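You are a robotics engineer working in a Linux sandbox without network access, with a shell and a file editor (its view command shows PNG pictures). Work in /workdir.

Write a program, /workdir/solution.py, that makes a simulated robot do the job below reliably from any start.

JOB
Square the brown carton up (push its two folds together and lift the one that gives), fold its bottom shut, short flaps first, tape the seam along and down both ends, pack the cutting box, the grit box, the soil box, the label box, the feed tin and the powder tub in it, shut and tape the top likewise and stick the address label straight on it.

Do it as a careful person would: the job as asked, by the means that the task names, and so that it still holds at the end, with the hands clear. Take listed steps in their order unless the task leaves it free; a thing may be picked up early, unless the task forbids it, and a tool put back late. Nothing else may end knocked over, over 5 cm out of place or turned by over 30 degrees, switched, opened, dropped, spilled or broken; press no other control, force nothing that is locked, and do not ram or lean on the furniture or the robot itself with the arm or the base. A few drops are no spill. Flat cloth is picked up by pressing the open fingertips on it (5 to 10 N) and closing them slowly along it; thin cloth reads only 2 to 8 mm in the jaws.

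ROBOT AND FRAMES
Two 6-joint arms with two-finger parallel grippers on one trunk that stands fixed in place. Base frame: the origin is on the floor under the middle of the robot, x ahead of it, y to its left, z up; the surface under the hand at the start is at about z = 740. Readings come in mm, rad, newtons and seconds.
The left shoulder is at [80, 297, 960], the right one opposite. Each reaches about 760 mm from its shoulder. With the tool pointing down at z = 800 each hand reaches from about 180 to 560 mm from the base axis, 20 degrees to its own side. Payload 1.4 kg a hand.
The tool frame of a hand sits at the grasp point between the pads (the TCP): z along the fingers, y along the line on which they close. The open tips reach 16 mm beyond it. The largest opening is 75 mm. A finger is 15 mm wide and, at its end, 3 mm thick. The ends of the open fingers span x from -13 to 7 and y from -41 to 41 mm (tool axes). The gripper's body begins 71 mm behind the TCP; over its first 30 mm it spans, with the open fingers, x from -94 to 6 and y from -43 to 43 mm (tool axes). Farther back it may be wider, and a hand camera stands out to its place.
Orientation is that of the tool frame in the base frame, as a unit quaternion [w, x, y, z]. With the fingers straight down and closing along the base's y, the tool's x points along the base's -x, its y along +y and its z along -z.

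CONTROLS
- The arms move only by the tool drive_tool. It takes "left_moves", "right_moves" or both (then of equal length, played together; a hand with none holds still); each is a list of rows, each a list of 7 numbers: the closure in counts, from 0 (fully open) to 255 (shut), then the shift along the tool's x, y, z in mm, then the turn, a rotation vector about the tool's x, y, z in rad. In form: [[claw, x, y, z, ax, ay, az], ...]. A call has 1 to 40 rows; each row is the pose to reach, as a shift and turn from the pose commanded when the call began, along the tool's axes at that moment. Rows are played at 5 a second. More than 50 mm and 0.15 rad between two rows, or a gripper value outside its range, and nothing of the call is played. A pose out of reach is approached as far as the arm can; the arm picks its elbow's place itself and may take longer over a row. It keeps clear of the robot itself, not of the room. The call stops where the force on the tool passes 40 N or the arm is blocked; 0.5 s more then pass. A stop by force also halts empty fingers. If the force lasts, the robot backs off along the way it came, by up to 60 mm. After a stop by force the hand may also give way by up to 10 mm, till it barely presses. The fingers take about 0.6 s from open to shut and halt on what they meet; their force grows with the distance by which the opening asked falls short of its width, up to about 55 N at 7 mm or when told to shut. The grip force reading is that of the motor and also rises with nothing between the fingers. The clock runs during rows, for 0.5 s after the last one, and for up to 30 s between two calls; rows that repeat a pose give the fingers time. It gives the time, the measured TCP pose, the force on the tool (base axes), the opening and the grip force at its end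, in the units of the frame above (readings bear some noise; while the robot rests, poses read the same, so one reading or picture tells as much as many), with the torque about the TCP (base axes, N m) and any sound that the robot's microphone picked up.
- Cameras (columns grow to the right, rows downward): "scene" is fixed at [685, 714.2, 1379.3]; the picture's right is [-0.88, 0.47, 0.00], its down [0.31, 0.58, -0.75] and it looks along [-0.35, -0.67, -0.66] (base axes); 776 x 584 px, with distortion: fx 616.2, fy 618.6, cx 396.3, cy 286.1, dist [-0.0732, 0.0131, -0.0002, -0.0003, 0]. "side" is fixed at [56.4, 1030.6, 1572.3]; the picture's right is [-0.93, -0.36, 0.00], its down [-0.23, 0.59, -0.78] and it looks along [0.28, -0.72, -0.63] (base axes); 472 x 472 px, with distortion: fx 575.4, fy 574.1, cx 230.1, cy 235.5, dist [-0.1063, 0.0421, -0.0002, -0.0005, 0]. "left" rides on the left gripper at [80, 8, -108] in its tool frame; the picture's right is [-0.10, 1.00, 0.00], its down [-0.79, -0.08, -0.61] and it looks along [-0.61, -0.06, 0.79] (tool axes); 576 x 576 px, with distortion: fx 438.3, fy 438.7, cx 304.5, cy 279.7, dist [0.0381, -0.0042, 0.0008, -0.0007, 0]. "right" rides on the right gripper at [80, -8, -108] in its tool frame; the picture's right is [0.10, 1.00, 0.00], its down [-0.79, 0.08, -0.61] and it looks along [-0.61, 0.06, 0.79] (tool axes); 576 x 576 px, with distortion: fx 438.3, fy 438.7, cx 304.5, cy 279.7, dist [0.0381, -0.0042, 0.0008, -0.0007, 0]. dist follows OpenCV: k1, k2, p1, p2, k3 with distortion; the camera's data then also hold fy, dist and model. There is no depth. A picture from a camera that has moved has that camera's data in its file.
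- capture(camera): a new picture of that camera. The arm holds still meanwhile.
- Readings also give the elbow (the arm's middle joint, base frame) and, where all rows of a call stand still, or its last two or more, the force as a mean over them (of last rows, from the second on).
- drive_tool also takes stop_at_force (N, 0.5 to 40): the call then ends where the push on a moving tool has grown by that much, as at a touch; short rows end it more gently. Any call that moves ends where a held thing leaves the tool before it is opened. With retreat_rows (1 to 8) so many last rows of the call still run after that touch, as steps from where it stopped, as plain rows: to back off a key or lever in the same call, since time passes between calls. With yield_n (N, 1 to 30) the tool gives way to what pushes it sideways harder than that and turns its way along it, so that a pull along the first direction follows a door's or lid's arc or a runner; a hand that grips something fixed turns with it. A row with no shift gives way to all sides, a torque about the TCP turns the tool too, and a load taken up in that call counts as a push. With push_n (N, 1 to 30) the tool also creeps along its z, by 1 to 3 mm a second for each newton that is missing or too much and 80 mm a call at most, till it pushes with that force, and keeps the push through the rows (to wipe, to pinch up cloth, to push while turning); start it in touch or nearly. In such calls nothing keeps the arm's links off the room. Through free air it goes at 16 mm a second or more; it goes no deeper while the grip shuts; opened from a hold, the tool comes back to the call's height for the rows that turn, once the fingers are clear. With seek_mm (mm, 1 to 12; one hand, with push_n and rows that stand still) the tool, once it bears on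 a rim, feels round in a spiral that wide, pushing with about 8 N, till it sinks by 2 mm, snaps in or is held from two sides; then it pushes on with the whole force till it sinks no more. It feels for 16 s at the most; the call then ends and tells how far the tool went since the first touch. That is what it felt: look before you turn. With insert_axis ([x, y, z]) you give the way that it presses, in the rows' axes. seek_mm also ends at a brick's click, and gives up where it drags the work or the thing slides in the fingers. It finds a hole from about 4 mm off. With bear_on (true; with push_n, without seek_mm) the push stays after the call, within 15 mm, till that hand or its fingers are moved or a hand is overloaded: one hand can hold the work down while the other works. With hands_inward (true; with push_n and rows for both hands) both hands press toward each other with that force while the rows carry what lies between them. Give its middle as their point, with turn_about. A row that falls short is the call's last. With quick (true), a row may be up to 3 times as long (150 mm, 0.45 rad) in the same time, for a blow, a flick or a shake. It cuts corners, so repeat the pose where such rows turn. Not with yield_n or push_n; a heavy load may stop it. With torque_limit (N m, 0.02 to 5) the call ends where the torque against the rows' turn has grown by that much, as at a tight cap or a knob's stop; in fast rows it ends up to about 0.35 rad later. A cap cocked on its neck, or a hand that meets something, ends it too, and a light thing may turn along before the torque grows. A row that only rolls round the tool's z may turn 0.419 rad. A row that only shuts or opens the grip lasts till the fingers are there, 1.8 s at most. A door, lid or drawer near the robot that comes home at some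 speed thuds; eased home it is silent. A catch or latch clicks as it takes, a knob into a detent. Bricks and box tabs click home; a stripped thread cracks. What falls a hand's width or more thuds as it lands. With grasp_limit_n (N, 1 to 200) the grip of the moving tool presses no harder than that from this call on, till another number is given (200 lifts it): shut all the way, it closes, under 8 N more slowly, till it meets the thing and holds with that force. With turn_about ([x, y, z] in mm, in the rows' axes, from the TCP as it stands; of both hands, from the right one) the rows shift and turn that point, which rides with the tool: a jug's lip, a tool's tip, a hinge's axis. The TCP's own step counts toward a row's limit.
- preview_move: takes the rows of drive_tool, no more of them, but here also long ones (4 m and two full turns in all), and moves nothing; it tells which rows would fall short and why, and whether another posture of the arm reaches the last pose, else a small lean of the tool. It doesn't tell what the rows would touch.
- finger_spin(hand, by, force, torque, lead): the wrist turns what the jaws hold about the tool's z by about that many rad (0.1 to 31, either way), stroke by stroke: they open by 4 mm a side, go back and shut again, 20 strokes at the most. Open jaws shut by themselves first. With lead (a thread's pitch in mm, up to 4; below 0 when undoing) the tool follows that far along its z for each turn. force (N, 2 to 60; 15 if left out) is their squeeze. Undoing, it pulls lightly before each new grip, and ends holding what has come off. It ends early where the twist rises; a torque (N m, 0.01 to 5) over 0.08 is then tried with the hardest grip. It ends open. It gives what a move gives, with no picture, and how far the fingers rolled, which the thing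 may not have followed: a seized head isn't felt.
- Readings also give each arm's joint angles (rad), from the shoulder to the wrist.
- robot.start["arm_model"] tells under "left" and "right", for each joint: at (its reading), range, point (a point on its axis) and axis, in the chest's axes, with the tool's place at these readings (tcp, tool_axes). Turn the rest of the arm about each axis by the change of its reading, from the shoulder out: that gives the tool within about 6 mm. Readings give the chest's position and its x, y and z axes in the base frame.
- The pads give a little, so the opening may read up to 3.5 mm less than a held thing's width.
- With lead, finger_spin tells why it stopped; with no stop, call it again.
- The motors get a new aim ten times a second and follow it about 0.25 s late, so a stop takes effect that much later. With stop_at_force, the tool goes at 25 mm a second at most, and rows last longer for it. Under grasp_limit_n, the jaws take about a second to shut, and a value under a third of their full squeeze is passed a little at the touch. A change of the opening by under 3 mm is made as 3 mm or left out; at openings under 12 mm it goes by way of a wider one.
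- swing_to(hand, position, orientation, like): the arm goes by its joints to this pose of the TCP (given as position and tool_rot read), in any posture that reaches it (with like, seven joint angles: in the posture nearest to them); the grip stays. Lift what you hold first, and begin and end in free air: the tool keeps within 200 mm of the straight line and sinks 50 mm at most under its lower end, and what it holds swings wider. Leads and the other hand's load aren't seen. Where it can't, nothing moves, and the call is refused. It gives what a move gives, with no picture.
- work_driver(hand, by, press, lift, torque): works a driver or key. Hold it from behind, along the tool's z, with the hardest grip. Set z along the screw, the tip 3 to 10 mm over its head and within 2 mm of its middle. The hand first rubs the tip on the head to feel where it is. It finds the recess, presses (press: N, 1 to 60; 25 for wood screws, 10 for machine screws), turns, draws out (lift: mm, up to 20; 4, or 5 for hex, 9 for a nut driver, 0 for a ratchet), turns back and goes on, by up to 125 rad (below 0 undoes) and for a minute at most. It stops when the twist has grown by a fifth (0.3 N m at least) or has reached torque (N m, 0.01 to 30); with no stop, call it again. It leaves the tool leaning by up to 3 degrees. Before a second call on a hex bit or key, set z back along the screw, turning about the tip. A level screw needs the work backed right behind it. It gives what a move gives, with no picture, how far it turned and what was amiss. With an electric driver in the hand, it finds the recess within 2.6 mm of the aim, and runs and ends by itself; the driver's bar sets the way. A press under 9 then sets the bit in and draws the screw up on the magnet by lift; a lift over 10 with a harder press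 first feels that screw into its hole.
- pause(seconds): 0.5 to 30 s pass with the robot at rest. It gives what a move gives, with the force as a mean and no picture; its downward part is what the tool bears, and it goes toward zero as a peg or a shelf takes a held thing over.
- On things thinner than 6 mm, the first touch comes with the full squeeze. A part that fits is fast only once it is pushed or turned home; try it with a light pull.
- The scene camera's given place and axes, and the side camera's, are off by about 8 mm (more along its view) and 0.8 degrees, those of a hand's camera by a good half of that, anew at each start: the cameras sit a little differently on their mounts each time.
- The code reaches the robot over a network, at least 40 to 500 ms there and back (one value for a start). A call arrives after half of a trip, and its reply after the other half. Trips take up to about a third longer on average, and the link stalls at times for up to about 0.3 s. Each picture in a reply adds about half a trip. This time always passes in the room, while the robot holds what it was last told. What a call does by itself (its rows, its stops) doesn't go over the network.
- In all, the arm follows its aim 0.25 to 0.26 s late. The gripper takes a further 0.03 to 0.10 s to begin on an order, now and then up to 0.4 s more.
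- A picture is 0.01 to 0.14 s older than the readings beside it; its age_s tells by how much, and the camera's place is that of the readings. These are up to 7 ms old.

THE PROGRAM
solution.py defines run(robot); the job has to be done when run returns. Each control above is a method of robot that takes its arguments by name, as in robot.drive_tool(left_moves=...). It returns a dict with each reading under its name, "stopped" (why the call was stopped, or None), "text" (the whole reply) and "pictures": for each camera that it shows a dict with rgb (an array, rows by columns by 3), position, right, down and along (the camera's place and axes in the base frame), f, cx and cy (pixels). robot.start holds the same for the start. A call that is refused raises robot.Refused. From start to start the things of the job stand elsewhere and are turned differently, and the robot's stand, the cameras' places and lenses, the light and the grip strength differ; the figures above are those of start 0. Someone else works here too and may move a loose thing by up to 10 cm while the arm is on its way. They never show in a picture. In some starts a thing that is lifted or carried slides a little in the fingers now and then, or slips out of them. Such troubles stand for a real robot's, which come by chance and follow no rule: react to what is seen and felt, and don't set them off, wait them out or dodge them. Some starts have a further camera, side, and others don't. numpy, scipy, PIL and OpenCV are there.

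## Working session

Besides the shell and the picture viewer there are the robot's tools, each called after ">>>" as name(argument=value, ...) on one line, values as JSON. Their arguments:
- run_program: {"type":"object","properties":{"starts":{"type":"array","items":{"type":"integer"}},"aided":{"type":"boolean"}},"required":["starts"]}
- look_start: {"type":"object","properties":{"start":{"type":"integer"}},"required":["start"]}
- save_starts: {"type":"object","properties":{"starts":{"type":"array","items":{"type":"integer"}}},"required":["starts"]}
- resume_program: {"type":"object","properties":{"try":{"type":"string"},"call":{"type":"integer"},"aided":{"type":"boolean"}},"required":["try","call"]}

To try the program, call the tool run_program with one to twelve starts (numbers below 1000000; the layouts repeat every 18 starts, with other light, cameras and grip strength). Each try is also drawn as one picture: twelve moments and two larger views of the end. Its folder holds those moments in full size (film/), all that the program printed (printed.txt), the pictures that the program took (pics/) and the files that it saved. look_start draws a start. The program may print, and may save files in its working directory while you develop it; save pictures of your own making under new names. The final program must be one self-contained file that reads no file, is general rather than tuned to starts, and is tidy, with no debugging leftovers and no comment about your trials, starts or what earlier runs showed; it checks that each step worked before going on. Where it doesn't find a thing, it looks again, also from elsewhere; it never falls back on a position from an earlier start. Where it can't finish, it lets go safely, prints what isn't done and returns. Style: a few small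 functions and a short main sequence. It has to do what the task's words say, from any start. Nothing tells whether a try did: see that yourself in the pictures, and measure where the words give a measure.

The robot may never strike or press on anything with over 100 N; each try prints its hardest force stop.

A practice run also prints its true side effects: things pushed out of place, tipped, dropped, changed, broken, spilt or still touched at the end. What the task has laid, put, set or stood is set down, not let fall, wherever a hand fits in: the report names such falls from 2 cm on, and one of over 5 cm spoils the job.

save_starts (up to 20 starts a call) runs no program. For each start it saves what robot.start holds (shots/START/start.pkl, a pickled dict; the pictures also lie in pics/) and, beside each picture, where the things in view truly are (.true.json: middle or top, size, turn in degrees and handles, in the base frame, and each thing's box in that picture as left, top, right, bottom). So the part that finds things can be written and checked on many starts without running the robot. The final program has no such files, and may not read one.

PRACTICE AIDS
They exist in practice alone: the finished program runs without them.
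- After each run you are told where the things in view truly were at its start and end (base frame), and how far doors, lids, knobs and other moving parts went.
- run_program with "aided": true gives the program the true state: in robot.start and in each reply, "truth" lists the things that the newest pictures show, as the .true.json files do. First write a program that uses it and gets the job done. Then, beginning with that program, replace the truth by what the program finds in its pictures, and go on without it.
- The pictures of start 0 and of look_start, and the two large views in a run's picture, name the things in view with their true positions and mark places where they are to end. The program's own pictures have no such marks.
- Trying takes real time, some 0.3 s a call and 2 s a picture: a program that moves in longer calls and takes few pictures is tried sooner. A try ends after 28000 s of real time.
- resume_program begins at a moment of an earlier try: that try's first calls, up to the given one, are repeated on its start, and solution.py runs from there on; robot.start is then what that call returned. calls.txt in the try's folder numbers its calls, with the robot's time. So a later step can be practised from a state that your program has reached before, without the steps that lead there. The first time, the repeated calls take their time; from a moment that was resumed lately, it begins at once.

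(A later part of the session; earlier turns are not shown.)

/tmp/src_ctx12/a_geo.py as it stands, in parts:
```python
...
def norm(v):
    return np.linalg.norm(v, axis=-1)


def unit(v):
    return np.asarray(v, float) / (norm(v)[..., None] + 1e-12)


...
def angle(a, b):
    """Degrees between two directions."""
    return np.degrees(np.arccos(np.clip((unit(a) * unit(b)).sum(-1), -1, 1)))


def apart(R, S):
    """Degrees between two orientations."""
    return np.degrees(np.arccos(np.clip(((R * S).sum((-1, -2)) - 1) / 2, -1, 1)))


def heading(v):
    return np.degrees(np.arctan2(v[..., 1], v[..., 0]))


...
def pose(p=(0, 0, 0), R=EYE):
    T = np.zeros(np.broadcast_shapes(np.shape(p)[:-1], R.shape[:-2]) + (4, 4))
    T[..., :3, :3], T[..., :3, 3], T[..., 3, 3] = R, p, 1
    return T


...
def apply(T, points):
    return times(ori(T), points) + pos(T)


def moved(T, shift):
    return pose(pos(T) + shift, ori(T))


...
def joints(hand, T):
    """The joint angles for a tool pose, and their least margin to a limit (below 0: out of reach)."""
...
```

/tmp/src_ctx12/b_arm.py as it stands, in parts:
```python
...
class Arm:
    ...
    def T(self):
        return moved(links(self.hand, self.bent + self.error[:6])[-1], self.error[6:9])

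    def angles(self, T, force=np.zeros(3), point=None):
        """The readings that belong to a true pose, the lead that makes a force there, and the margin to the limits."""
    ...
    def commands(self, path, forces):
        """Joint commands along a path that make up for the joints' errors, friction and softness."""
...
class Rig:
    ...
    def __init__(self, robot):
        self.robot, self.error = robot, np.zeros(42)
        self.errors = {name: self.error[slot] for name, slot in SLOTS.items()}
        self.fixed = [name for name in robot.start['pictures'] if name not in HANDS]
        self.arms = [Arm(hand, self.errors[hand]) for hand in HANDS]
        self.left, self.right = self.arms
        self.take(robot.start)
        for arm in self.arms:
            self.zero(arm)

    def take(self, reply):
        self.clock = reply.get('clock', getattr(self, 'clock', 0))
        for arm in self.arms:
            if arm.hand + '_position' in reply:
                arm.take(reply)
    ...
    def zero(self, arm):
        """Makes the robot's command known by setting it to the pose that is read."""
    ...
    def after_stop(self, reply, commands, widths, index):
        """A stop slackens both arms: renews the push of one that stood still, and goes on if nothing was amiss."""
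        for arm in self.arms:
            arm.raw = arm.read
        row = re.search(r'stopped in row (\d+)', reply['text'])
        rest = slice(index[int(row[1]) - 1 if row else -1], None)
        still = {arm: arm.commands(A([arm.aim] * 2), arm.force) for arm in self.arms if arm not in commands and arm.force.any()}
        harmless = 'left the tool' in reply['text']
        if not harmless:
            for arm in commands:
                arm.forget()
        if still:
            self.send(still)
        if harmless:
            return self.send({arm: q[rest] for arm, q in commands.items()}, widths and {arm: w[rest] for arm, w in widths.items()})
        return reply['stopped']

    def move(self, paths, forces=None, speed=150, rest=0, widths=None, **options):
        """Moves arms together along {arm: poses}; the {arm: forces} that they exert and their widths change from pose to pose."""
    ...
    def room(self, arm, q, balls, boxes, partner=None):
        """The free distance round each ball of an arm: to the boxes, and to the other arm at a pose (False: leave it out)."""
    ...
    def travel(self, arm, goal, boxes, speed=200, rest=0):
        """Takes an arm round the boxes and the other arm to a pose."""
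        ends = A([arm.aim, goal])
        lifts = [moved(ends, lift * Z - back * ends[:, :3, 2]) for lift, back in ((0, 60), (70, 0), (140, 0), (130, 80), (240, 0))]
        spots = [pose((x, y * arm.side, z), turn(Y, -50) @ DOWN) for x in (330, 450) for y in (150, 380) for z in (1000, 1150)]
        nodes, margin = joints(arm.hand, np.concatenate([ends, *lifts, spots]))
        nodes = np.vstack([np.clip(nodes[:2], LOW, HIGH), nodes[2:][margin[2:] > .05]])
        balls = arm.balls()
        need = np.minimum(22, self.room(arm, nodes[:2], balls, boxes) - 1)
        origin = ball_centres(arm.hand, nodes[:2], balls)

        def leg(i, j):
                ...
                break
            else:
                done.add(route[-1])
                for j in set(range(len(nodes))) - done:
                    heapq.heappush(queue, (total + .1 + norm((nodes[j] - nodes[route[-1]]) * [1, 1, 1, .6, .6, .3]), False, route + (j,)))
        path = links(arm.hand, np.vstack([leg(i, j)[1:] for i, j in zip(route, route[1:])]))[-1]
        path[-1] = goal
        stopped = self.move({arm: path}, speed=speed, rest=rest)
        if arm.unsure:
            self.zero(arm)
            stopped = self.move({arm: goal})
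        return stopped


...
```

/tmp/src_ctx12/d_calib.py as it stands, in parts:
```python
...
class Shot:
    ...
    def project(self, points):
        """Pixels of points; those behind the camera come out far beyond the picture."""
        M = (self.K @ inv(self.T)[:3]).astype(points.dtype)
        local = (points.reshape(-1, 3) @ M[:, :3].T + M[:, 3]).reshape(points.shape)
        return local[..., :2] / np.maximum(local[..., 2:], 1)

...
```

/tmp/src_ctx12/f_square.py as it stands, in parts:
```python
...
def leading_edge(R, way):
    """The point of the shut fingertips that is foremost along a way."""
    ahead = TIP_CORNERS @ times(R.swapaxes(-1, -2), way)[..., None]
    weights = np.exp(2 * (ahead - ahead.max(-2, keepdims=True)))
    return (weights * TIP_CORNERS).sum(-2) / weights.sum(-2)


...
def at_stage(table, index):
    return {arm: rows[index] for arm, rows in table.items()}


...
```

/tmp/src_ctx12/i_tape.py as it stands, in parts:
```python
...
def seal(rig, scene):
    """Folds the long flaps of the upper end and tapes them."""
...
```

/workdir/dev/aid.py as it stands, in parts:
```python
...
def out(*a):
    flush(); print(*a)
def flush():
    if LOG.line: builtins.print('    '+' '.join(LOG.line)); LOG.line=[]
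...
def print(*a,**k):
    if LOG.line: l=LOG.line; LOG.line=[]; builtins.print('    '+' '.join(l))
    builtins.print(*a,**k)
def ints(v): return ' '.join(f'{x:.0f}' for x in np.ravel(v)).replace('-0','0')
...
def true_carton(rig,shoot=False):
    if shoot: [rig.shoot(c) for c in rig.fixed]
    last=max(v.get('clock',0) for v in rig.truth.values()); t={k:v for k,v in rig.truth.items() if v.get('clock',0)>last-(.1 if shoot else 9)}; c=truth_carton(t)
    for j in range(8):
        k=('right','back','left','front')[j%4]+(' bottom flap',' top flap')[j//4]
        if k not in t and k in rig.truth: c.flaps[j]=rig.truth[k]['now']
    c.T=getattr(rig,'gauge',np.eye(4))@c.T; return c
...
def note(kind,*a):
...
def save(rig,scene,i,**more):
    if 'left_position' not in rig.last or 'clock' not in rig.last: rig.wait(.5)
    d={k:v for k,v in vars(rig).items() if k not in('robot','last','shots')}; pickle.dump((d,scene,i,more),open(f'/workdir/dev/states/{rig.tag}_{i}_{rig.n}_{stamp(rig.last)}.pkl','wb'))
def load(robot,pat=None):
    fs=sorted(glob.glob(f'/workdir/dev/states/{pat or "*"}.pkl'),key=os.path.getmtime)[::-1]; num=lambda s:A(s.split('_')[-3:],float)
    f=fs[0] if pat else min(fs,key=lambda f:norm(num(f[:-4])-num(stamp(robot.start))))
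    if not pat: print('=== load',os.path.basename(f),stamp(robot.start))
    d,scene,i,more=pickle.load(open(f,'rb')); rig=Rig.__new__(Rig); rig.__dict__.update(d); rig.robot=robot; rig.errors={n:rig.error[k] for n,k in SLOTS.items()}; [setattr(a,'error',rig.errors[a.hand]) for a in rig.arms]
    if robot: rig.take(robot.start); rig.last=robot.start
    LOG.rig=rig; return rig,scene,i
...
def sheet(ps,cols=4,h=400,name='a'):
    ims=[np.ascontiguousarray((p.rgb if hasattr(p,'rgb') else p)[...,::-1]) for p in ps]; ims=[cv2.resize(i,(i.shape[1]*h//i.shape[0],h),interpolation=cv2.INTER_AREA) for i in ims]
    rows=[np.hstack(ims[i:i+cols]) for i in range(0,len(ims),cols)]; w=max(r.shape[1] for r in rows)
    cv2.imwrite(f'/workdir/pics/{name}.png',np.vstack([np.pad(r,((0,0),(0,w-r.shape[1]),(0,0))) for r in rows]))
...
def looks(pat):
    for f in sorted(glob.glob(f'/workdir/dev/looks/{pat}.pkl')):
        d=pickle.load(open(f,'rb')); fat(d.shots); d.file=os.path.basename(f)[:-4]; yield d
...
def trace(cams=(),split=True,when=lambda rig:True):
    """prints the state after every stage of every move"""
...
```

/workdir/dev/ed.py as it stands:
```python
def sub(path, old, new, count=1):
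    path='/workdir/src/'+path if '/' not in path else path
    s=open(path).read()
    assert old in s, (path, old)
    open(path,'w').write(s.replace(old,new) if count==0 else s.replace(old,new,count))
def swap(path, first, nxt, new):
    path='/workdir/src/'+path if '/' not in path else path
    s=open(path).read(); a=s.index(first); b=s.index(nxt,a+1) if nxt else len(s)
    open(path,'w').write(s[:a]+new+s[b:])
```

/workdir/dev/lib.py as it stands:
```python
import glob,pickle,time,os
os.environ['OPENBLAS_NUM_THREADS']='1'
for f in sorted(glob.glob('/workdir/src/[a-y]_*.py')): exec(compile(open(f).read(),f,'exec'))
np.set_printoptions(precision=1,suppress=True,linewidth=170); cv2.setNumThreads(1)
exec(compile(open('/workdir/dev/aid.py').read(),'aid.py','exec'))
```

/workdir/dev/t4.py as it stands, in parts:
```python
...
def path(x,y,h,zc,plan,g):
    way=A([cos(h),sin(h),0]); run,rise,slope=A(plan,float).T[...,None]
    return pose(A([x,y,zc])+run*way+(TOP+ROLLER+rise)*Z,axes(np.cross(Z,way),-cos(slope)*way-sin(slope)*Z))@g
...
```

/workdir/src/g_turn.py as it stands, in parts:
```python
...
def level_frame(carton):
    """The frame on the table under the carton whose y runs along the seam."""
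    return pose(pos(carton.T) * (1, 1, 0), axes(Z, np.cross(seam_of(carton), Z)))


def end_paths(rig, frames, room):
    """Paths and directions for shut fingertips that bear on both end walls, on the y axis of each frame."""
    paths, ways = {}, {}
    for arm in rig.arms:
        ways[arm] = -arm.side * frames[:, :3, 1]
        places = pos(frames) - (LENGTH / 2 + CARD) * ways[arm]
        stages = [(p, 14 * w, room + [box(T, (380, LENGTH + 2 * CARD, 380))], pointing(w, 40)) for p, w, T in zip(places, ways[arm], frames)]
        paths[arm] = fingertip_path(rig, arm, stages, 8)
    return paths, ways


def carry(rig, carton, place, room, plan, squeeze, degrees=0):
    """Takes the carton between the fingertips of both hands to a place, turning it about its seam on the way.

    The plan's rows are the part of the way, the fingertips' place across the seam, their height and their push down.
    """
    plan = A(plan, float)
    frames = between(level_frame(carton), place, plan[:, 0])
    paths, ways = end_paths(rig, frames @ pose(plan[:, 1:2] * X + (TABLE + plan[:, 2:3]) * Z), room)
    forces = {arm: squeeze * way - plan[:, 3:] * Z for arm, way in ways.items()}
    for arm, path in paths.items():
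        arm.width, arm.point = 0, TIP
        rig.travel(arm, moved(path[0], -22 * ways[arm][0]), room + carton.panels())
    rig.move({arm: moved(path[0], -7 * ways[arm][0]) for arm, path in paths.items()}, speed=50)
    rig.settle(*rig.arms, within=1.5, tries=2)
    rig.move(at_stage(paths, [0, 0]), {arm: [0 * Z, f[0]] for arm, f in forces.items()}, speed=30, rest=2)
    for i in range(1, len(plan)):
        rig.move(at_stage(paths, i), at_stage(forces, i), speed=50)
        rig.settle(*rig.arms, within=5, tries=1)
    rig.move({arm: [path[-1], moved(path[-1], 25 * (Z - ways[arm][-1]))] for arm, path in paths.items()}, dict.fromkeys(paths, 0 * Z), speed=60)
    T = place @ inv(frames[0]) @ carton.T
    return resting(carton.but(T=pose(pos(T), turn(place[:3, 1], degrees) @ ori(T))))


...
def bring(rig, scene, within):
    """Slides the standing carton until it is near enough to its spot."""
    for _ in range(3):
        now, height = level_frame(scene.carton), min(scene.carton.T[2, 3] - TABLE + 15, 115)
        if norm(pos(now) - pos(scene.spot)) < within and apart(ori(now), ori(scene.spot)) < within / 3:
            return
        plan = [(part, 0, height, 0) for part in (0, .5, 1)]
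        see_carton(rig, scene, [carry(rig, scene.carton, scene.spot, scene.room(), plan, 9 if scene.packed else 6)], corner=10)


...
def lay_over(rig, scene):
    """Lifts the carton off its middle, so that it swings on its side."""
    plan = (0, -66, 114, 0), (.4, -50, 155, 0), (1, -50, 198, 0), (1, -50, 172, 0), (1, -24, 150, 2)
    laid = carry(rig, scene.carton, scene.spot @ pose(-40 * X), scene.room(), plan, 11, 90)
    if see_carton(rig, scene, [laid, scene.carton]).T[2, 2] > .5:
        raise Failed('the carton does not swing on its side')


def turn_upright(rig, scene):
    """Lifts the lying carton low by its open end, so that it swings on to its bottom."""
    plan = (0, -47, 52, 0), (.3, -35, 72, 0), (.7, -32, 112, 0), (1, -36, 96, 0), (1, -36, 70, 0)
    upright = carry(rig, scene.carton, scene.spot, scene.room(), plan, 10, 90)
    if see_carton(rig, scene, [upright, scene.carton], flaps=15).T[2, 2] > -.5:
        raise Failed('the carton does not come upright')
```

```bash
cd /workdir/dev; python - <<'E'
from ed import *
swap('g_turn.py','    for i in range(1, len(plan)):\n        rig.move(at_stage(paths, i), at_stage(forces, i), speed=50)','    T = place @ inv(frames[0])','''    lead = dict.fromkeys(paths, 0)
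    for i, frame in list(enumerate(frames))[1:]:
        rig.move({arm: moved(path[i], lead[arm]) for arm, path in paths.items()}, at_stage(forces, i), speed=50)
        misses, seam = A([arm.ahead + lead[arm] for arm in paths]), frame[:3, 1]
        misses -= np.outer((misses - misses.mean(0)) @ seam, seam)
        lead = {arm: lead[arm] - .6 * miss for arm, miss in zip(paths, misses)}
    rig.move({arm: [moved(arm.aim, -4 * ways[arm][-1]), moved(arm.aim, 25 * (Z - ways[arm][-1]))] for arm in paths}, dict.fromkeys(paths, 0 * Z), speed=60)
''')
sub('g_turn.py','plan, 11, 90)','plan, 7, 90)')
sub('g_turn.py','plan, 10, 90)','plan, 7, 90)')
sub('g_turn.py','for part in (0, .5, 1)]','for part in (0, .5, .9, 1, 1)]')
sub('g_turn.py','(1, -36, 70, 0)','(1, -36, 78, 0)')
sub('g_turn.py','(1, -24, 150, 2)','(1, -24, 144, 0)')
E
cat > exp.py <<'E'
from lib import *
import lib
def run(robot):
    rig,scene,i=load(robot)
    def b(s,tag,*arms):
        t=true_carton(s); F=scene.spot; out(f'x{ints((inv(F)@t.T)[:2,3])} z{t.T[2,3]-740:.0f} h{heading(t.T[:3,0])%180:.0f} tilt{np.degrees(np.arctan2((inv(F)@t.T)[0,2],t.T[2,2])):.0f} '+' '.join(ints(apply(inv(t.T),apply(a.T,TIP)))+' e'+ints(ori(F).T@a.ahead) +';' for a in arms))
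    lib.brief=b
    trace([],when=lambda r:norm(r.left.force)>3)
    lay_over(rig,scene)
    turn_upright(rig,scene)
    flush()
E
rm -f log*
```

```text
(no output)
```

>>> resume_program(try="098_start5", call=273, aided=true)

```text
start 5: the program ran to its end; ended at 624 s after 61 calls; force stops 0; side effects: none; picture: runs/103_start5/film.png
truly, at the start (base frame, mm): brown carton middle [450.0, -51.0, 742.0], turned -115.0 degrees; cutting box middle [375.0, 316.0, 760.0], turned -102.0 degrees; brown carton inside top [410.0, -32.0, 828.0], turned -115.0 degrees; grit box middle [418.0, 154.0, 759.0], turned 144.0 degrees; soil box middle [567.0, 254.0, 760.0], turned 174.0 degrees; label box middle [483.0, 375.0, 752.0], turned -17.0 degrees; feed tin middle [619.0, 29.0, 759.0], turned 3.0 degrees; powder tub middle [556.0, 147.0, 760.0], turned 39.0 degrees; address label middle [745.0, -257.0, 815.0], turned -80.0 degrees; brown carton back bottom flap middle [293.0, -165.0, 752.0], turned to 0.0 degrees (shut 90.0, open 0.0); brown carton front bottom flap middle [365.0, -11.0, 742.0], turned to 0.0 degrees (shut 90.0, open 0.0); brown carton right bottom flap middle [282.0, -198.0, 745.0], turned to -0.0 degrees (shut 90.0, open 0.0); brown carton left bottom flap middle [384.0, 19.0, 749.0], turned to 0.0 degrees (shut 90.0, open 0.0); brown carton back wall middle [378.0, -205.0, 752.0], turned to 178.0 degrees (shut 90.0, open 0.0); brown carton right wall middle [363.0, -237.0, 745.0], turned to 2.0 degrees (shut 90.0, open 0.0); brown carton left wall middle [465.0, -19.0, 749.0], turned to 2.0 degrees (shut 90.0, open 0.0)
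truly, at the end (base frame, mm): brown carton middle [477.0, -1.0, 792.0], turned -38.0 degrees; cutting box middle [375.0, 316.0, 760.0], turned -102.0 degrees; brown carton inside top [423.0, -69.0, 748.0], turned -38.0 degrees; grit box middle [418.0, 154.0, 759.0], turned 144.0 degrees; soil box middle [567.0, 254.0, 760.0], turned 174.0 degrees; label box middle [483.0, 375.0, 752.0], turned -17.0 degrees; feed tin middle [452.0, 242.0, 759.0], turned 63.0 degrees; powder tub middle [556.0, 147.0, 760.0], turned 39.0 degrees; address label middle [745.0, -257.0, 815.0], turned -80.0 degrees; brown carton left top flap middle [326.0, 8.0, 882.0], turned to 1.2 degrees (shut 90.0, open 0.0); brown carton back top flap middle [364.0, -133.0, 886.0], turned to 0.5 degrees (shut 90.0, open 0.0); brown carton front top flap middle [477.0, -2.0, 886.0], turned to 0.9 degrees (shut 90.0, open 0.0); brown carton left wall middle [325.0, 8.0, 792.0], turned to 92.1 degrees (shut 90.0, open 0.0); brown carton back wall middle [364.0, -133.0, 792.0], turned to 87.9 degrees (shut 90.0, open 0.0); brown carton right top flap middle [516.0, -143.0, 882.0], turned to -0.0 degrees (shut 90.0, open 0.0); brown carton left bottom flap middle [358.0, -20.0, 746.0], turned to 90.0 degrees (shut 90.0, open 0.0)
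truly, parts that move: brown carton back bottom flap turns from 90 (shut) to 0 (open) degrees: 0 at the start, 0 to 90.3 on the way, 90.2 at the end; brown carton front bottom flap turns from 90 (shut) to 0 (open) degrees: 0 at the start, 0 to 90.3 on the way, 90.2 at the end; brown carton right bottom flap turns from 90 (shut) to 0 (open) degrees: -0 at the start, -0 to 91.5 on the way, 90 at the end; brown carton left bottom flap turns from 90 (shut) to 0 (open) degrees: 0 at the start, 0 to 91.7 on the way, 90 at the end; brown carton back wall turns from 90 (shut) to 0 (open) degrees: 178 at the start, 87.9 to 178 on the way, 87.9 at the end; brown carton right wall turns from 90 (shut) to 0 (open) degrees: 2 at the start, 2 to 92.2 on the way, 92.1 at the end; brown carton left wall turns from 90 (shut) to 0 (open) degrees: 2 at the start, 2 to 92.2 on the way, 92.1 at the end; brown carton right top flap turns from 90 (shut) to 0 (open) degrees: -0 at the start, -0 to -0 on the way, -0 at the end
```

```bash
cd /workdir; cat dev/log*.txt | cut -c1-330
```

```text
=== load 05-1048_5_273_550.80_290.9_500.2.pkl 550.80_290.8_500.2
x-5 8 z160 h142 tilt22 -119 -66 -15 e-4 -1 24; 130 -47 -11 e17 7 7;
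x-108 14 z89 h141 tilt90 -95 -134 25 e0 -16 46; 122 -120 13 e7 23 10;
x-108 14 z89 h141 tilt90 -88 -99 22 e-2 -21 55; 116 -96 20 e11 29 16;
x-97 11 z90 h143 tilt92 -70 -98 29 e-9 -40 95; 114 -93 36 e22 33 46;
x-99 13 z91 h143 tilt91 -74 -96 27 e-14 -37 94; 148 -78 40 e25 6 34;
x-98 27 z92 h145 tilt90 -92 -96 35 e-12 -25 70; 186 -82 26 e20 4 17;
  c303 at 327 -114 h145 k92 f[90 90 90 90 0 0 1 1] | guess 58 24 0 r7 | seen 3 -1 0 r0 k0 q71/4
    tip:35 <304 left hand the arm would meet the robot's body> <307 left hand the arm would meet the robot's body> <310 left hand the arm would meet the robot's body>
x-41 10 z72 h143 tilt-166 -123 27 -36 e2 -1 -2; 124 37 -23 e-2 5 -5;
x-11 -1 z65 h141 tilt-172 -124 27 -35 e1 -3 2; 124 37 -22 e0 3 0;
x-6 -1 z52 h142 tilt180 -124 26 -34 e0 -4 7; 123 39 -22 e1 2 0;
x-7 -1 z52 h142 tilt-180 -133 28 -30 e-2 0 3; 128 40 -21 e0 1 0;
x-7 -1 z52 h142 tilt-180 -155 24 -51 e0 1 -1; 149 41 -48 e0 0 1;
    c334(409 -66 h142 k92 f0 0 1 1)
```

```bash
cd /workdir/dev; cat > exp.py <<'E'
from lib import *
import lib
def run(robot):
    rig,scene,i=load(robot)
    def b(s,tag,*arms):
        t=true_carton(s); F=scene.spot; out(f'x{ints((inv(F)@t.T)[:2,3])} z{t.T[2,3]-740:.0f} h{heading(t.T[:3,0])%180:.0f} tilt{np.degrees(np.arctan2((inv(F)@t.T)[0,2],t.T[2,2])):.0f} '+' '.join(ints(apply(inv(t.T),apply(a.T,leading_edge(ori(a.T),unit(a.force)))))+' e'+ints(ori(F).T@a.ahead)+' F'+ints(ori(F).T@a.felt)+' z'+ints(10*ori(F).T@a.T[:3,2])+' dq'+ints(np.degrees(joints(a.hand,a.read)[0]-a.angles(a.aim,a.force)[0])) +';' for a in arms))
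    lib.brief=b
    trace([],when=lambda r:r.left.width==0 and r.right.width==0 and norm(pos(r.left.aim)-pos(r.right.aim))<330)
    lay_over(rig,scene)
    flush()
E
rm -f log*
```

```text
(no output)
```

>>> resume_program(try="098_start5", call=273, aided=true)

```text
start 5: the program ran to its end; ended at 588 s after 37 calls; force stops 0; side effects: none; picture: runs/104_start5/film.png
truly, at the start (base frame, mm): brown carton middle [450.0, -51.0, 742.0], turned -115.0 degrees; cutting box middle [375.0, 316.0, 760.0], turned -102.0 degrees; brown carton inside top [410.0, -32.0, 828.0], turned -115.0 degrees; grit box middle [418.0, 154.0, 759.0], turned 144.0 degrees; soil box middle [567.0, 254.0, 760.0], turned 174.0 degrees; label box middle [483.0, 375.0, 752.0], turned -17.0 degrees; feed tin middle [619.0, 29.0, 759.0], turned 3.0 degrees; powder tub middle [556.0, 147.0, 760.0], turned 39.0 degrees; address label middle [745.0, -257.0, 815.0], turned -80.0 degrees; brown carton back bottom flap middle [293.0, -165.0, 752.0], turned to 0.0 degrees (shut 90.0, open 0.0); brown carton front bottom flap middle [365.0, -11.0, 742.0], turned to 0.0 degrees (shut 90.0, open 0.0); brown carton right bottom flap middle [282.0, -198.0, 745.0], turned to -0.0 degrees (shut 90.0, open 0.0); brown carton left bottom flap middle [384.0, 19.0, 749.0], turned to 0.0 degrees (shut 90.0, open 0.0); brown carton back wall middle [378.0, -205.0, 752.0], turned to 178.0 degrees (shut 90.0, open 0.0); brown carton right wall middle [363.0, -237.0, 745.0], turned to 2.0 degrees (shut 90.0, open 0.0); brown carton left wall middle [465.0, -19.0, 749.0], turned to 2.0 degrees (shut 90.0, open 0.0)
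truly, at the end (base frame, mm): brown carton middle [345.0, -125.0, 915.0], turned -34.0 degrees; cutting box middle [375.0, 316.0, 760.0], turned -102.0 degrees; brown carton inside top [370.0, -88.0, 829.0], turned -34.0 degrees; grit box middle [418.0, 154.0, 759.0], turned 144.0 degrees; soil box middle [567.0, 254.0, 760.0], turned 174.0 degrees; label box middle [483.0, 375.0, 752.0], turned -17.0 degrees; feed tin middle [452.0, 242.0, 759.0], turned 63.0 degrees; powder tub middle [556.0, 147.0, 760.0], turned 39.0 degrees; address label middle [745.0, -257.0, 815.0], turned -80.0 degrees; brown carton front top flap middle [292.0, -203.0, 915.0], turned to 1.1 degrees (shut 90.0, open 0.0); brown carton front bottom flap middle [373.0, -83.0, 872.0], turned to 90.2 degrees (shut 90.0, open 0.0); brown carton right top flap middle [393.0, -266.0, 829.0], turned to -0.0 degrees (shut 90.0, open 0.0); brown carton left top flap middle [192.0, -130.0, 828.0], turned to 1.3 degrees (shut 90.0, open 0.0); brown carton left bottom flap middle [303.0, -40.0, 827.0], turned to 90.0 degrees (shut 90.0, open 0.0); brown carton left wall middle [241.0, -55.0, 829.0], turned to 92.1 degrees (shut 90.0, open 0.0); brown carton right wall middle [443.0, -191.0, 828.0], turned to 92.1 degrees (shut 90.0, open 0.0)
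truly, parts that move: brown carton back bottom flap turns from 90 (shut) to 0 (open) degrees: 0 at the start, 0 to 90.3 on the way, 90.2 at the end; brown carton front bottom flap turns from 90 (shut) to 0 (open) degrees: 0 at the start, 0 to 90.3 on the way, 90.2 at the end; brown carton right bottom flap turns from 90 (shut) to 0 (open) degrees: -0 at the start, -0 to 91.5 on the way, 90 at the end; brown carton left bottom flap turns from 90 (shut) to 0 (open) degrees: 0 at the start, 0 to 91.7 on the way, 90 at the end; brown carton back wall turns from 90 (shut) to 0 (open) degrees: 178 at the start, 87.9 to 178 on the way, 87.9 at the end; brown carton right wall turns from 90 (shut) to 0 (open) degrees: 2 at the start, 2 to 92.1 on the way, 92.1 at the end; brown carton left wall turns from 90 (shut) to 0 (open) degrees: 2 at the start, 2 to 92.1 on the way, 92.1 at the end; brown carton right top flap turns from 90 (shut) to 0 (open) degrees: -0 at the start, -0 to -0 on the way, -0 at the end
```

```bash
cd /workdir; cat dev/log*.txt | cut -c1-330
```

```text
=== load 05-1048_5_273_550.80_290.9_500.2.pkl 550.80_290.8_500.2
x-9 -2 z136 h142 tilt-0 -139 -65 -15 e0 7 14 F1 3 1 z-3 -8 -5 dq0 -5 0 5 0 0; 136 -38 -4 e22 3 13 F0 -8 -2 z8 5 -3 dq2 -1 1 -8 4 6;
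x-8 -1 z136 h142 tilt-0 -133 -66 -26 e-1 9 3 F1 3 0 z-3 -8 -5 dq-1 -3 0 5 0 0; 131 -43 -11 e18 1 7 F1 -4 -1 z8 5 -3 dq2 -1 1 -7 2 6;
x-9 4 z137 h141 tilt0 -116 -65 -13 e3 2 10 F1 7 -1 z-3 -8 -5 dq0 -3 0 3 0 1; 125 -47 -15 e17 9 8 F0 -7 -1 z8 6 -3 dq2 -1 1 -5 2 6;
x-6 7 z160 h141 tilt24 -115 -67 -10 e-3 -1 23 F-2 4 -2 z-3 -8 -5 dq-1 -4 -1 4 1 0; 125 -47 -15 e17 6 11 F2 -11 -2 z8 6 -3 dq2 0 0 -4 3 5;
x-109 10 z89 h144 tilt90 -95 -142 29 e-2 -15 46 F0 0 0 z-3 -9 -4 dq0 -4 -3 0 2 0; 112 -113 4 e7 24 10 F-1 0 -2 z8 6 -3 dq2 1 -1 6 3 0;
x-109 10 z88 h144 tilt90 -88 -106 28 e-2 -21 55 F-1 0 3 z-3 -9 -4 dq0 -5 -2 -1 2 0; 109 -92 11 e11 29 17 F0 -1 1 z8 6 -3 dq3 0 0 5 4 2;
x-100 6 z90 h146 tilt92 -70 -104 34 e-11 -40 94 F-1 3 7 z-3 -9 -2 dq0 -7 -2 -8 1 0; 106 -89 29 e20 34 47 F-2 4 8 z8 6 -1 dq3 -2 0 3 11 6;
x-99 6 z91 h146 tilt93 -80 -95 31 e-12 -38 93 F-1 -4 7 z-3 -9 -2 dq0 -8 -2 -7 1 0; 125 -93 34 e26 22 47 F-1 7 6 z8 6 -2 dq3 -2 0 -2 10 7;
x-97 23 z111 h147 tilt95 -79 -97 33 e-11 -26 74 F0 -1 6 z-3 -9 -3 dq0 -8 -2 -3 0 0; 190 -36 15 e19 4 19 F0 6 0 z8 6 -3 dq2 -1 0 -3 5 3;
  c310 at 330 -122 h146 k92 f[90 90 90 90 0 0 1 1] | guess 55 32 0 r8 | seen 3 -1 0 r0 k0 q70/4
```

```bash
cd /workdir/dev; python - <<'E'
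from ed import *
swap('b_arm.py','        for arm in self.arms:\n            arm.raw = arm.read\n','        if still:','''        for arm in self.arms:
            arm.raw, arm.unsure = arm.read, True
        row = re.search(r'stopped in row (\\d+)', reply['text'])
        rest = slice(index[int(row[1]) - 1 if row else -1], None)
        still = {arm: arm.commands(A([arm.aim] * 2), arm.force) for arm in self.arms if arm not in commands and arm.force.any()}
        harmless = 'left the tool' in reply['text']
''')
sub('b_arm.py','''        return reply['stopped']
''','''        for arm in commands:
            self.zero(arm)
        return reply['stopped']
''')
sub('b_arm.py','''        ends = A([arm.aim, goal])
''','''        if arm.unsure:
            self.zero(arm)
        ends = A([arm.aim, goal])
''')
sub('b_arm.py','''        if arm.unsure:
            self.zero(arm)
            stopped = self.move({arm: goal})
''','''        if not stopped and (arm.unsure or norm(arm.ahead) > 14 or apart(ori(arm.T), ori(goal)) > 4):
            note('astray', arm.hand, arm.ahead, apart(ori(arm.T), ori(goal)))  # DEV
            self.zero(arm)
            stopped = self.move({arm: goal})
''')
sub('g_turn.py','plan = (0, -66, 114, 0), (.4, -50, 155, 0), (1, -50, 198, 0), (1, -50, 172, 0), (1, -24, 144, 0)','plan = (0, -62, 114), (.4, -62, 155), (1, -70, 196), (1, -55, 170), (1, -22, 142)')
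sub('g_turn.py','scene.spot @ pose(-40 * X), scene.room(), plan, 7, 90)','scene.spot, scene.room(), plan, 9, 90)')
sub('g_turn.py','plan = (0, -47, 52, 0), (.3, -35, 72, 0), (.7, -32, 112, 0), (1, -36, 96, 0), (1, -36, 78, 0)','plan = (0, -45, 52), (.3, -45, 76), (.7, -45, 112), (1, -36, 96), (1, -36, 80)')
sub('g_turn.py','plan, 7, 90)','plan, 8, 90)')
sub('g_turn.py','(part, 0, height, 0)','(part, 0, height)')
sub('g_turn.py',"the fingertips' place across the seam, their height and their push down.","the fingertips' place across the seam and their height.")
sub('g_turn.py',"    forces = {arm: squeeze * way - plan[:, 3:] * Z for arm, way in ways.items()}\n","    forces = {arm: squeeze * way for arm, way in ways.items()}\n")
sub('g_turn.py',"plan[:, 2:3]","plan[:, 2:]")
sub('g_turn.py',"(p, 14 * w, room","(p, 10 * w, room")
E
cat > exp.py <<'E'
from lib import *
import lib
def run(robot):
    rig,scene,i=load(robot)
    def b(s,tag,*arms):
        t=true_carton(s); F=scene.spot; out(f'x{ints((inv(F)@t.T)[:2,3])} z{t.T[2,3]-740:.0f} h{heading(t.T[:3,0])%180:.0f} tilt{np.degrees(np.arctan2((inv(F)@t.T)[0,2],t.T[2,2])):.0f} '+' '.join(ints(apply(inv(t.T),apply(a.T,leading_edge(ori(a.T),unit(a.force)))))+' e'+ints(ori(F).T@a.ahead) +';' for a in arms))
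    lib.brief=b
    trace([],when=lambda r:norm(r.left.force)>3)
    lay_over(rig,scene)
    turn_upright(rig,scene)
    flush()
E
rm -f log*; grep -n "stop" /workdir/runs/098_start5/calls.txt | head; sed -n '255,259p' /workdir/runs/098_start5/calls.txt | cut -c1-300
```

```text
255 509.8 s drive_tool
256 511.0 s drive_tool
257 512.5 s drive_tool
258 516.6 s drive_tool
259 525.5 s drive_tool
```

>>> resume_program(try="098_start5", call=273, aided=true)

```text
start 5: the program ran to its end; ended at 627 s after 64 calls; force stops 0; side effects: none; picture: runs/105_start5/film.png
truly, at the start (base frame, mm): brown carton middle [450.0, -51.0, 742.0], turned -115.0 degrees; cutting box middle [375.0, 316.0, 760.0], turned -102.0 degrees; brown carton inside top [410.0, -32.0, 828.0], turned -115.0 degrees; grit box middle [418.0, 154.0, 759.0], turned 144.0 degrees; soil box middle [567.0, 254.0, 760.0], turned 174.0 degrees; label box middle [483.0, 375.0, 752.0], turned -17.0 degrees; feed tin middle [619.0, 29.0, 759.0], turned 3.0 degrees; powder tub middle [556.0, 147.0, 760.0], turned 39.0 degrees; address label middle [745.0, -257.0, 815.0], turned -80.0 degrees; brown carton back bottom flap middle [293.0, -165.0, 752.0], turned to 0.0 degrees (shut 90.0, open 0.0); brown carton front bottom flap middle [365.0, -11.0, 742.0], turned to 0.0 degrees (shut 90.0, open 0.0); brown carton right bottom flap middle [282.0, -198.0, 745.0], turned to -0.0 degrees (shut 90.0, open 0.0); brown carton left bottom flap middle [384.0, 19.0, 749.0], turned to 0.0 degrees (shut 90.0, open 0.0); brown carton back wall middle [378.0, -205.0, 752.0], turned to 178.0 degrees (shut 90.0, open 0.0); brown carton right wall middle [363.0, -237.0, 745.0], turned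 to 2.0 degrees (shut 90.0, open 0.0); brown carton left wall middle [465.0, -19.0, 749.0], turned to 2.0 degrees (shut 90.0, open 0.0)
truly, at the end (base frame, mm): brown carton middle [472.0, -15.0, 792.0], turned -38.0 degrees; cutting box middle [375.0, 316.0, 760.0], turned -102.0 degrees; brown carton inside top [419.0, -83.0, 748.0], turned -38.0 degrees; grit box middle [418.0, 154.0, 759.0], turned 144.0 degrees; soil box middle [567.0, 254.0, 760.0], turned 174.0 degrees; label box middle [483.0, 375.0, 752.0], turned -17.0 degrees; feed tin middle [452.0, 242.0, 759.0], turned 63.0 degrees; powder tub middle [556.0, 147.0, 760.0], turned 39.0 degrees; address label middle [745.0, -257.0, 815.0], turned -80.0 degrees; brown carton back top flap middle [361.0, -147.0, 886.0], turned to 0.8 degrees (shut 90.0, open 0.0); brown carton left top flap middle [321.0, -7.0, 882.0], turned to 1.0 degrees (shut 90.0, open 0.0); brown carton back wall middle [361.0, -148.0, 792.0], turned to 87.9 degrees (shut 90.0, open 0.0); brown carton front top flap middle [472.0, -15.0, 886.0], turned to 0.9 degrees (shut 90.0, open 0.0); brown carton left wall middle [320.0, -7.0, 792.0], turned to 92.1 degrees (shut 90.0, open 0.0); brown carton right top flap middle [513.0, -156.0, 882.0], turned to 0.0 degrees (shut 90.0, open 0.0); brown carton left bottom flap middle [353.0, -34.0, 746.0], turned to 90.0 degrees (shut 90.0, open 0.0)
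truly, parts that move: brown carton back bottom flap turns from 90 (shut) to 0 (open) degrees: 0 at the start, 0 to 90.3 on the way, 90.2 at the end; brown carton front bottom flap turns from 90 (shut) to 0 (open) degrees: 0 at the start, 0 to 90.3 on the way, 90.2 at the end; brown carton right bottom flap turns from 90 (shut) to 0 (open) degrees: -0 at the start, -0 to 91.5 on the way, 90 at the end; brown carton left bottom flap turns from 90 (shut) to 0 (open) degrees: 0 at the start, 0 to 91.7 on the way, 90 at the end; brown carton back wall turns from 90 (shut) to 0 (open) degrees: 178 at the start, 87.9 to 178 on the way, 87.9 at the end; brown carton right wall turns from 90 (shut) to 0 (open) degrees: 2 at the start, 2 to 92.1 on the way, 92.1 at the end; brown carton left wall turns from 90 (shut) to 0 (open) degrees: 2 at the start, 2 to 92.1 on the way, 92.1 at the end; brown carton right top flap turns from 90 (shut) to 0 (open) degrees: -0 at the start, -0 to -0 on the way, 0 at the end
```

```bash
cd /workdir; cat dev/log*.txt | cut -c1-330
```

```text
=== load 05-1048_5_273_550.80_290.9_500.2.pkl 550.80_290.8_500.2
    [astray left -7 4 15 1] [astray right 14 14 17 4]
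x0 2 z157 h141 tilt19 -116 -63 -20 e1 -3 4; 125 -63 -27 e-1 3 -4;
x-50 3 z111 h138 tilt96 -114 -89 -28 e2 -1 1; 127 -73 -28 e-1 3 -5;
x-35 1 z91 h139 tilt92 -115 -85 -22 e0 -2 1; 126 -71 -23 e-1 4 -2;
x-9 -4 z85 h143 tilt88 -114 -84 -14 e-13 -14 26; 127 -67 -17 e3 -7 8;
x-9 1 z85 h142 tilt88 -131 -50 -6 e-5 2 0; 132 -64 -15 e-1 0 0;
x-9 1 z85 h142 tilt88 -150 -76 0 e-1 0 1; 153 -90 -15 e0 1 1;
    c307(413 -59 h142 k92)
x8 1 z98 h141 tilt103 -120 32 -43 e1 -1 0; 119 38 -46 e-2 6 -5;
x-16 -1 z61 h142 tilt-175 -120 27 -52 e0 -4 4; 120 38 -49 e-1 2 -3;
x-21 -1 z54 h141 tilt-179 -120 11 -45 e-1 -5 6; 119 21 -45 e0 3 0;
x-20 -8 z54 h142 tilt-179 -119 9 -42 e-5 -14 23; 120 19 -45 e7 -7 17;
x-20 -7 z54 h142 tilt-179 -136 7 -23 e-4 -3 7; 126 28 -24 e0 -4 3;
x-20 -7 z54 h142 tilt-179 -159 1 -40 e0 0 -1; 144 30 -49 e0 0 2;
  c337 at 404 -80 h142 k92 f[90 90 90 90 0 1 1 1] | guess 8 20 0 r4 | seen 1 0 0 r0 k-0 f[1 1 2 0] q66/4
```

```bash
cd /workdir/dev; python - <<'E'
from ed import *
sub('g_turn.py','plan = (0, -62, 114), (.4, -62, 155), (1, -70, 196), (1, -55, 170), (1, -22, 142)','plan = (0, -52, 114), (.4, -58, 152), (1, -66, 188), (1, -45, 162), (1, -22, 138)')
sub('g_turn.py','plan, 9, 90)','plan, 12, 90)')
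sub('g_turn.py','plan, 8, 90)','plan, 10, 90)')
sub('g_turn.py','(.7, -45, 112), (1, -36, 96), (1, -36, 80)','(.7, -38, 112), (1, -30, 104), (1, -30, 84)')
E
grep -rn -i "blade\|snap" --include=*.py . /tmp/src_ctx10 | cut -c1-220 | head -20; ls looks | grep thing | head -3; python - <<'E'
from lib import *
best=[]
for d in looks('0[345]*thing'):
    if d.name==GUN and d.true is not None:
        T=d.true; 
        for s in d.shots:
            p=apply(T,(110,-10,0)); px=s.project(p[None])[0]
            if 90<px[0]<480 and 90<px[1]<400: best.append((norm(p-pos(s.T)),s,T))
best.sort(key=lambda b:b[0]); ims=[]
for dist,s,T in best[:2]:
    g=np.stack(np.meshgrid(np.arange(0,180,.3),np.arange(70,-80,-.3)),-1); P=apply(T,np.concatenate([g,0*g[...,:1]+24],-1)); im=cv2.remap(s.rgb,s.project(P).astype(np.float32),None,cv2.INTER_CUBIC)
    for x in range(0,180,20): cv2.putText(im,str(x),(int(x/.3),495),0,.4,(255,0,0)); cv2.line(im,(int(x/.3),0),(int(x/.3),10),(255,0,0))
    for y in range(-60,70,20): cv2.putText(im,str(y),(0,int((70-y)/.3)),0,.4,(255,0,0))
    ims.append(im); print(dist,apply(inv(T),pos(s.T)))
sheet(ims,2,500)
E
```

```text
./rob.py:23:    def snap(s,c,name=None):
./bot2.py:24:    def snap(s,c,name=None):
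./bot2.py:25:        p=Bot.snap(s,c,name)
./bot2.py:72:        for c in cams: s.snap(c); t.update(s.truth())
./aid.py:121:def snap(rig,c):
./aid.py:150:            t=true_carton(s,True); [snap(s,c) for c in cams]
/tmp/src_ctx10/j_pack.py:131:    ease_down(rig, arm, plan.path[-1]); brief(rig, 'down', arm); snap(rig, 'scene')  # DEV
/tmp/src_ctx10/h_shut.py:67:    close_in(rig, paths, stages); snap(rig, 'scene'); brief(rig, 'at flaps')  # DEV
/tmp/src_ctx10/i_tape.py:4:# Its frame lies in the roller: x from the handle toward the roller, y toward the roll and the blade, z along the roller.
/tmp/src_ctx10/i_tape.py:87:    snap(rig, 'left'); snap(rig, 'scene')  # DEV
/tmp/src_ctx10/i_tape.py:95:    roll((30, 0, slope + 10, 0, PRESS), (80, 0, slope, 0, PRESS), (END - 22, 0, slope, 0, PRESS)); snap(rig, 'scene')  # DEV
/tmp/src_ctx10/i_tape.py:98:         (END, -57, slope, -PRESS, 0), (END + 12, -57, slope, 0, 0)); snap(rig, 'scene')  # DEV
00-6850_0058_thing.pkl
00-6850_0073_thing.pkl
01-5940_0058_thing.pkl
303.4649369599195 [-154.   -27.6  148.6]
307.54967647624784 [-173.6  -21.9  118.4]
```

View /workdir/pics/a.png

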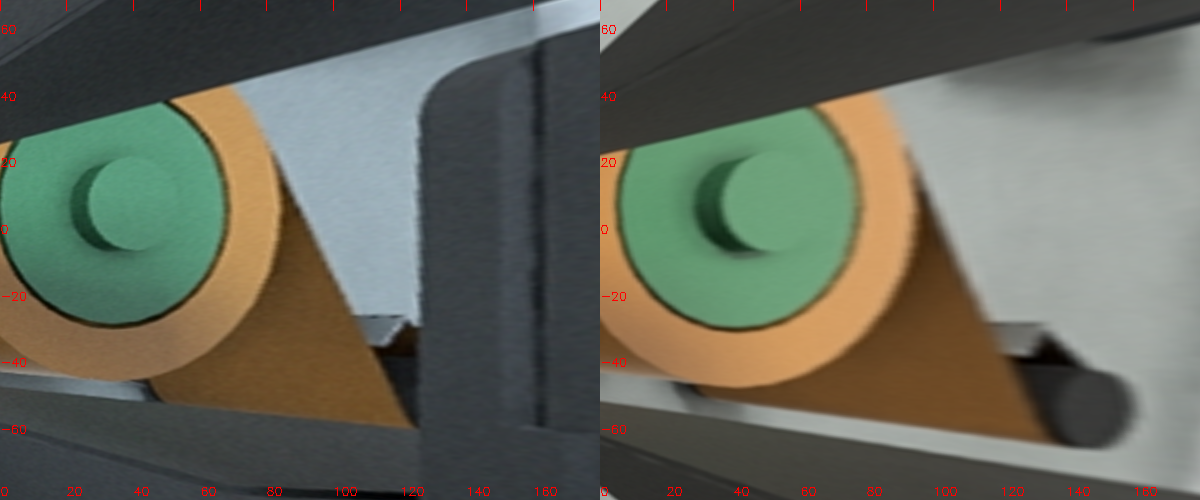

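```bash
cd /workdir/dev; cat > exp.py <<'E'
from lib import *
import lib
def run(robot):
    rig,scene,i=load(robot)
    _move=Rig.move
    def move(s,paths,forces=None,**k):
        r=_move(s,paths,forces,**k)
        if k.get('speed')==45:
            a=s.right; t=true_carton(s,True); F=level_frame(t); p=apply(inv(F),apply(a.T,a.point)); G=a.T@inv(TAPING_GRIP); sl=angle(G[:3,0],-F[:3,1])
            out(f'{s.n} roller {ints(p-(0,0,t.T[2,3]+TOP+ROLLER))} slope {sl:.0f} e{ints(ori(F).T@a.ahead)} F{ints(ori(F).T@a.felt)} L{ints(ori(F).T@s.left.felt)} carton {ints(pos(t.T))} h{heading(t.T[:3,0])%180:.0f}')
            save(s,scene,i,carton=t)
        return r
    Rig.move=move
    seal(rig,scene)
    flush()
E
rm -f log*
```

```text
(no output)
```

>>> resume_program(try="098_start4", call=168, aided=true)

```text
start 4: the program ran to its end; ended at 486 s after 131 calls; force stops 0; side effects: pk carton back is still touched; picture: runs/106_start4/film.png
truly, at the start (base frame, mm): brown carton middle [427.0, -56.0, 742.0], turned -83.0 degrees; cutting box middle [509.0, 241.0, 760.0], turned 22.0 degrees; brown carton inside top [383.0, -62.0, 828.0], turned -83.0 degrees; grit box middle [430.0, 145.0, 759.0], turned 157.0 degrees; soil box middle [635.0, 305.0, 760.0], turned -121.0 degrees; label box middle [516.0, 332.0, 752.0], turned -4.0 degrees; feed tin middle [683.0, 80.0, 759.0], turned 33.0 degrees; powder tub middle [594.0, 162.0, 760.0], turned 90.0 degrees; address label middle [814.0, -263.0, 815.0], turned -83.0 degrees; brown carton left bottom flap middle [333.0, -33.0, 749.0], turned to 0.0 degrees (shut 90.0, open 0.0); brown carton front bottom flap middle [334.0, -68.0, 742.0], turned to 0.0 degrees (shut 90.0, open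 0.0); brown carton left wall middle [422.0, -21.0, 749.0], turned to 2.0 degrees (shut 90.0, open 0.0); brown carton back bottom flap middle [356.0, -237.0, 752.0], turned to 0.0 degrees (shut 90.0, open 0.0); brown carton right bottom flap middle [364.0, -271.0, 745.0], turned to -0.0 degrees (shut 90.0, open 0.0); brown carton back wall middle [449.0, -225.0, 752.0], turned to 178.0 degrees (shut 90.0, open 0.0); brown carton left top flap middle [512.0, -10.0, 749.0], turned to 0.0 degrees (shut 90.0, open 0.0)
truly, at the end (base frame, mm): brown carton middle [364.0, -250.0, 759.0], turned -11.0 degrees; cutting box middle [509.0, 241.0, 760.0], turned 22.0 degrees; brown carton inside top [303.0, -294.0, 821.0], turned -11.0 degrees; grit box middle [402.0, 159.0, 759.0], turned -180.0 degrees; soil box middle [635.0, 305.0, 760.0], turned -121.0 degrees; label box middle [516.0, 332.0, 752.0], turned -4.0 degrees; feed tin middle [683.0, 80.0, 759.0], turned 33.0 degrees; powder tub middle [594.0, 162.0, 760.0], turned 90.0 degrees; address label middle [814.0, -263.0, 815.0], turned -83.0 degrees; brown carton back wall middle [257.0, -251.0, 895.0], turned to 92.3 degrees (shut 90.0, open 0.0); brown carton back top flap middle [268.0, -158.0, 903.0], turned to 1.5 degrees (shut 90.0, open 0.0); brown carton right wall middle [403.0, -268.0, 905.0], turned to 87.7 degrees (shut 90.0, open 0.0); brown carton right top flap middle [413.0, -179.0, 913.0], turned to 0.1 degrees (shut 90.0, open 0.0); brown carton right bottom flap middle [364.0, -305.0, 874.0], turned to 93.9 degrees (shut 90.0, open 0.0); brown carton back bottom flap middle [269.0, -329.0, 863.0], turned to 47.9 degrees (shut 90.0, open 0.0); brown carton front bottom flap middle [334.0, -326.0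, 777.0], turned to 51.7 degrees (shut 90.0, open 0.0)
truly, parts that move: brown carton left bottom flap turns from 90 (shut) to 0 (open) degrees: 0 at the start, 0 to 151.2 on the way, 89.1 at the end; brown carton front bottom flap turns from 90 (shut) to 0 (open) degrees: 0 at the start, -2.3 to 90.4 on the way, 51.7 at the end; brown carton left wall turns from 90 (shut) to 0 (open) degrees: 2 at the start, 2 to 99.1 on the way, 89.6 at the end; brown carton back bottom flap turns from 90 (shut) to 0 (open) degrees: 0 at the start, -1.6 to 90.4 on the way, 47.9 at the end; brown carton right bottom flap turns from 90 (shut) to 0 (open) degrees: -0 at the start, -0 to 159.7 on the way, 93.9 at the end; brown carton back wall turns from 90 (shut) to 0 (open) degrees: 178 at the start, 45 to 178 on the way, 92.3 at the end; brown carton left top flap turns from 90 (shut) to 0 (open) degrees: 0 at the start, 0 to 1.2 on the way, 1.2 at the end; brown carton right wall turns from 90 (shut) to 0 (open) degrees: 2 at the start, 2 to 135 on the way, 87.7 at the end
```

```bash
cd /workdir; cat dev/log*.txt | cut -c1-330
```

```text
=== load 04-2274_4_168_317.90_258.6_268.8.pkl 317.90_258.4_268.8
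    tip:4 tip:4
  c184 at 431 -69 h140 k92 f[95 90 91 90 0 0 0 0] | guess -8 6 0 r1 | seen 2 1 0 r1 k0 f[-5 0 -1 0] q66/3
198 roller 3 -139 -57 slope 84 e3 -1 0 F2 -2 -3 L-1 -1 17 carton 431 -70 876 h141
202 roller 3 -132 -60 slope 85 e2 6 -1 F2 -7 -3 L-1 -1 17 carton 429 -69 878 h141
206 roller 3 -131 -33 slope 86 e0 10 -6 F-2 -3 -7 L-1 -1 16 carton 425 -69 880 h140
    [wall 10]
210 roller 3 -134 -22 slope 81 e2 -3 2 F1 -2 -4 L0 -1 16 carton 430 -70 876 h141
214 roller 2 -129 7 slope 80 e1 0 2 F-1 1 -5 L0 -1 18 carton 430 -70 876 h141
218 roller 6 -101 9 slope 77 e5 -2 5 F2 -3 -1 L-1 -2 17 carton 430 -70 876 h141
222 roller 6 -101 8 slope 77 e5 -3 8 F1 -1 5 L-1 0 16 carton 430 -70 876 h141
226 roller 3 -39 7 slope 64 e0 -8 7 F0 -2 1 L0 -1 17 carton 430 -70 876 h140
233 roller 6 31 7 slope 57 e1 -8 7 F0 -2 0 L-1 4 14 carton 428 -72 876 h141
237 roller 5 80 6 slope 46 e-1 -9 6 F1 -1 5 L-2 4 14 carton 428 -72 876 h141
241 roller 6 110 6 slope 47 e-1 -9 6 F-3 -2 0 L-2 3 14 carton 428 -72 876 h141
245 roller 6 114 9 slope 47 e0 -5 5 F0 -1 -6 L-2 2 14 carton 429 -72 876 h140
249 roller 8 152 8 slope 48 e1 1 3 F-2 -2 -6 L-2 2 14 carton 429 -72 876 h140
253 roller 8 153 -23 slope 48 e2 2 3 F-1 1 -2 L-2 3 14 carton 429 -72 876 h140
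257 roller 7 139 -18 slope 47 e0 -6 8 F1 9 -3 L-2 3 15 carton 429 -72 876 h140
261 roller 8 139 -46 slope 47 e2 -6 11 F0 7 -1 L-2 3 14 carton 429 -72 876 h140
    [wall -6 10]
265 roller 8 158 -55 slope 49 e2 1 2 F-2 -1 -6 L-2 2 15 carton 429 -72 876 h141
270 roller -7 172 -37 slope 60 e4 0 3 F1 0 -7 L-1 0 0 carton 442 -66 876 h139
274 roller -7 172 64 slope 65 e5 1 4 F-1 0 -6 L-1 -1 -1 carton 442 -66 876 h139
  c287 at 306 -249 h168 k88 f[94 48 89 52 0 2 1 0] | guess 127 181 49 r115 | seen 17 55 49 r119 k-0 f[-4 42 1 38] q18/4
  c293 at 306 -249 h168 k88 f[94 48 89 52 0 2 1 0] | guess 127 180 49 r115 | seen 20 60 49 r118 k-1 f[-4 42 1 38] q16/8
  c299 at 306 -249 h169 k88 f[94 48 89 52 0 2 1 0] | guess 126 180 50 r115 | seen 9 94 50 r116 k7 f[-4 42 1 38] q11/12
Traceback (most recent call last):
  File "solution.py", line 7, in run
    exp.run(robot)
    ~~~~~~~^^^^^^^
  File "/workdir/dev/exp.py", line 14, in run
    seal(rig,scene)
    ~~~~^^^^^^^^^^^
  File "/workdir/src/i_tape.py", line 133, in seal
    carton = see_carton(rig, scene)
  File "/workdir/src/e_see.py", line 232, in see_carton
    scene.carton = seek(rig, scene, 'carton', pos(scene.carton.T), lambda shots: fit_carton(shots, expected, **doubts), arms=arms)
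                   ~~~~^^^^^^^^^^^^^^^^^^^^^^^^^^^^^^^^^^^^^^^^^^^^^^^^^^^^^^^^^^^^^^^^^^^^^^^^^^^^^^^^^^^^^^^^^^^^^^^^^^^^^^^^^^^
  File "/workdir/src/e_see.py", line 217, in seek
    raise Failed(f'the {what} is not seen')
lib.Failed: the carton is not seen
```

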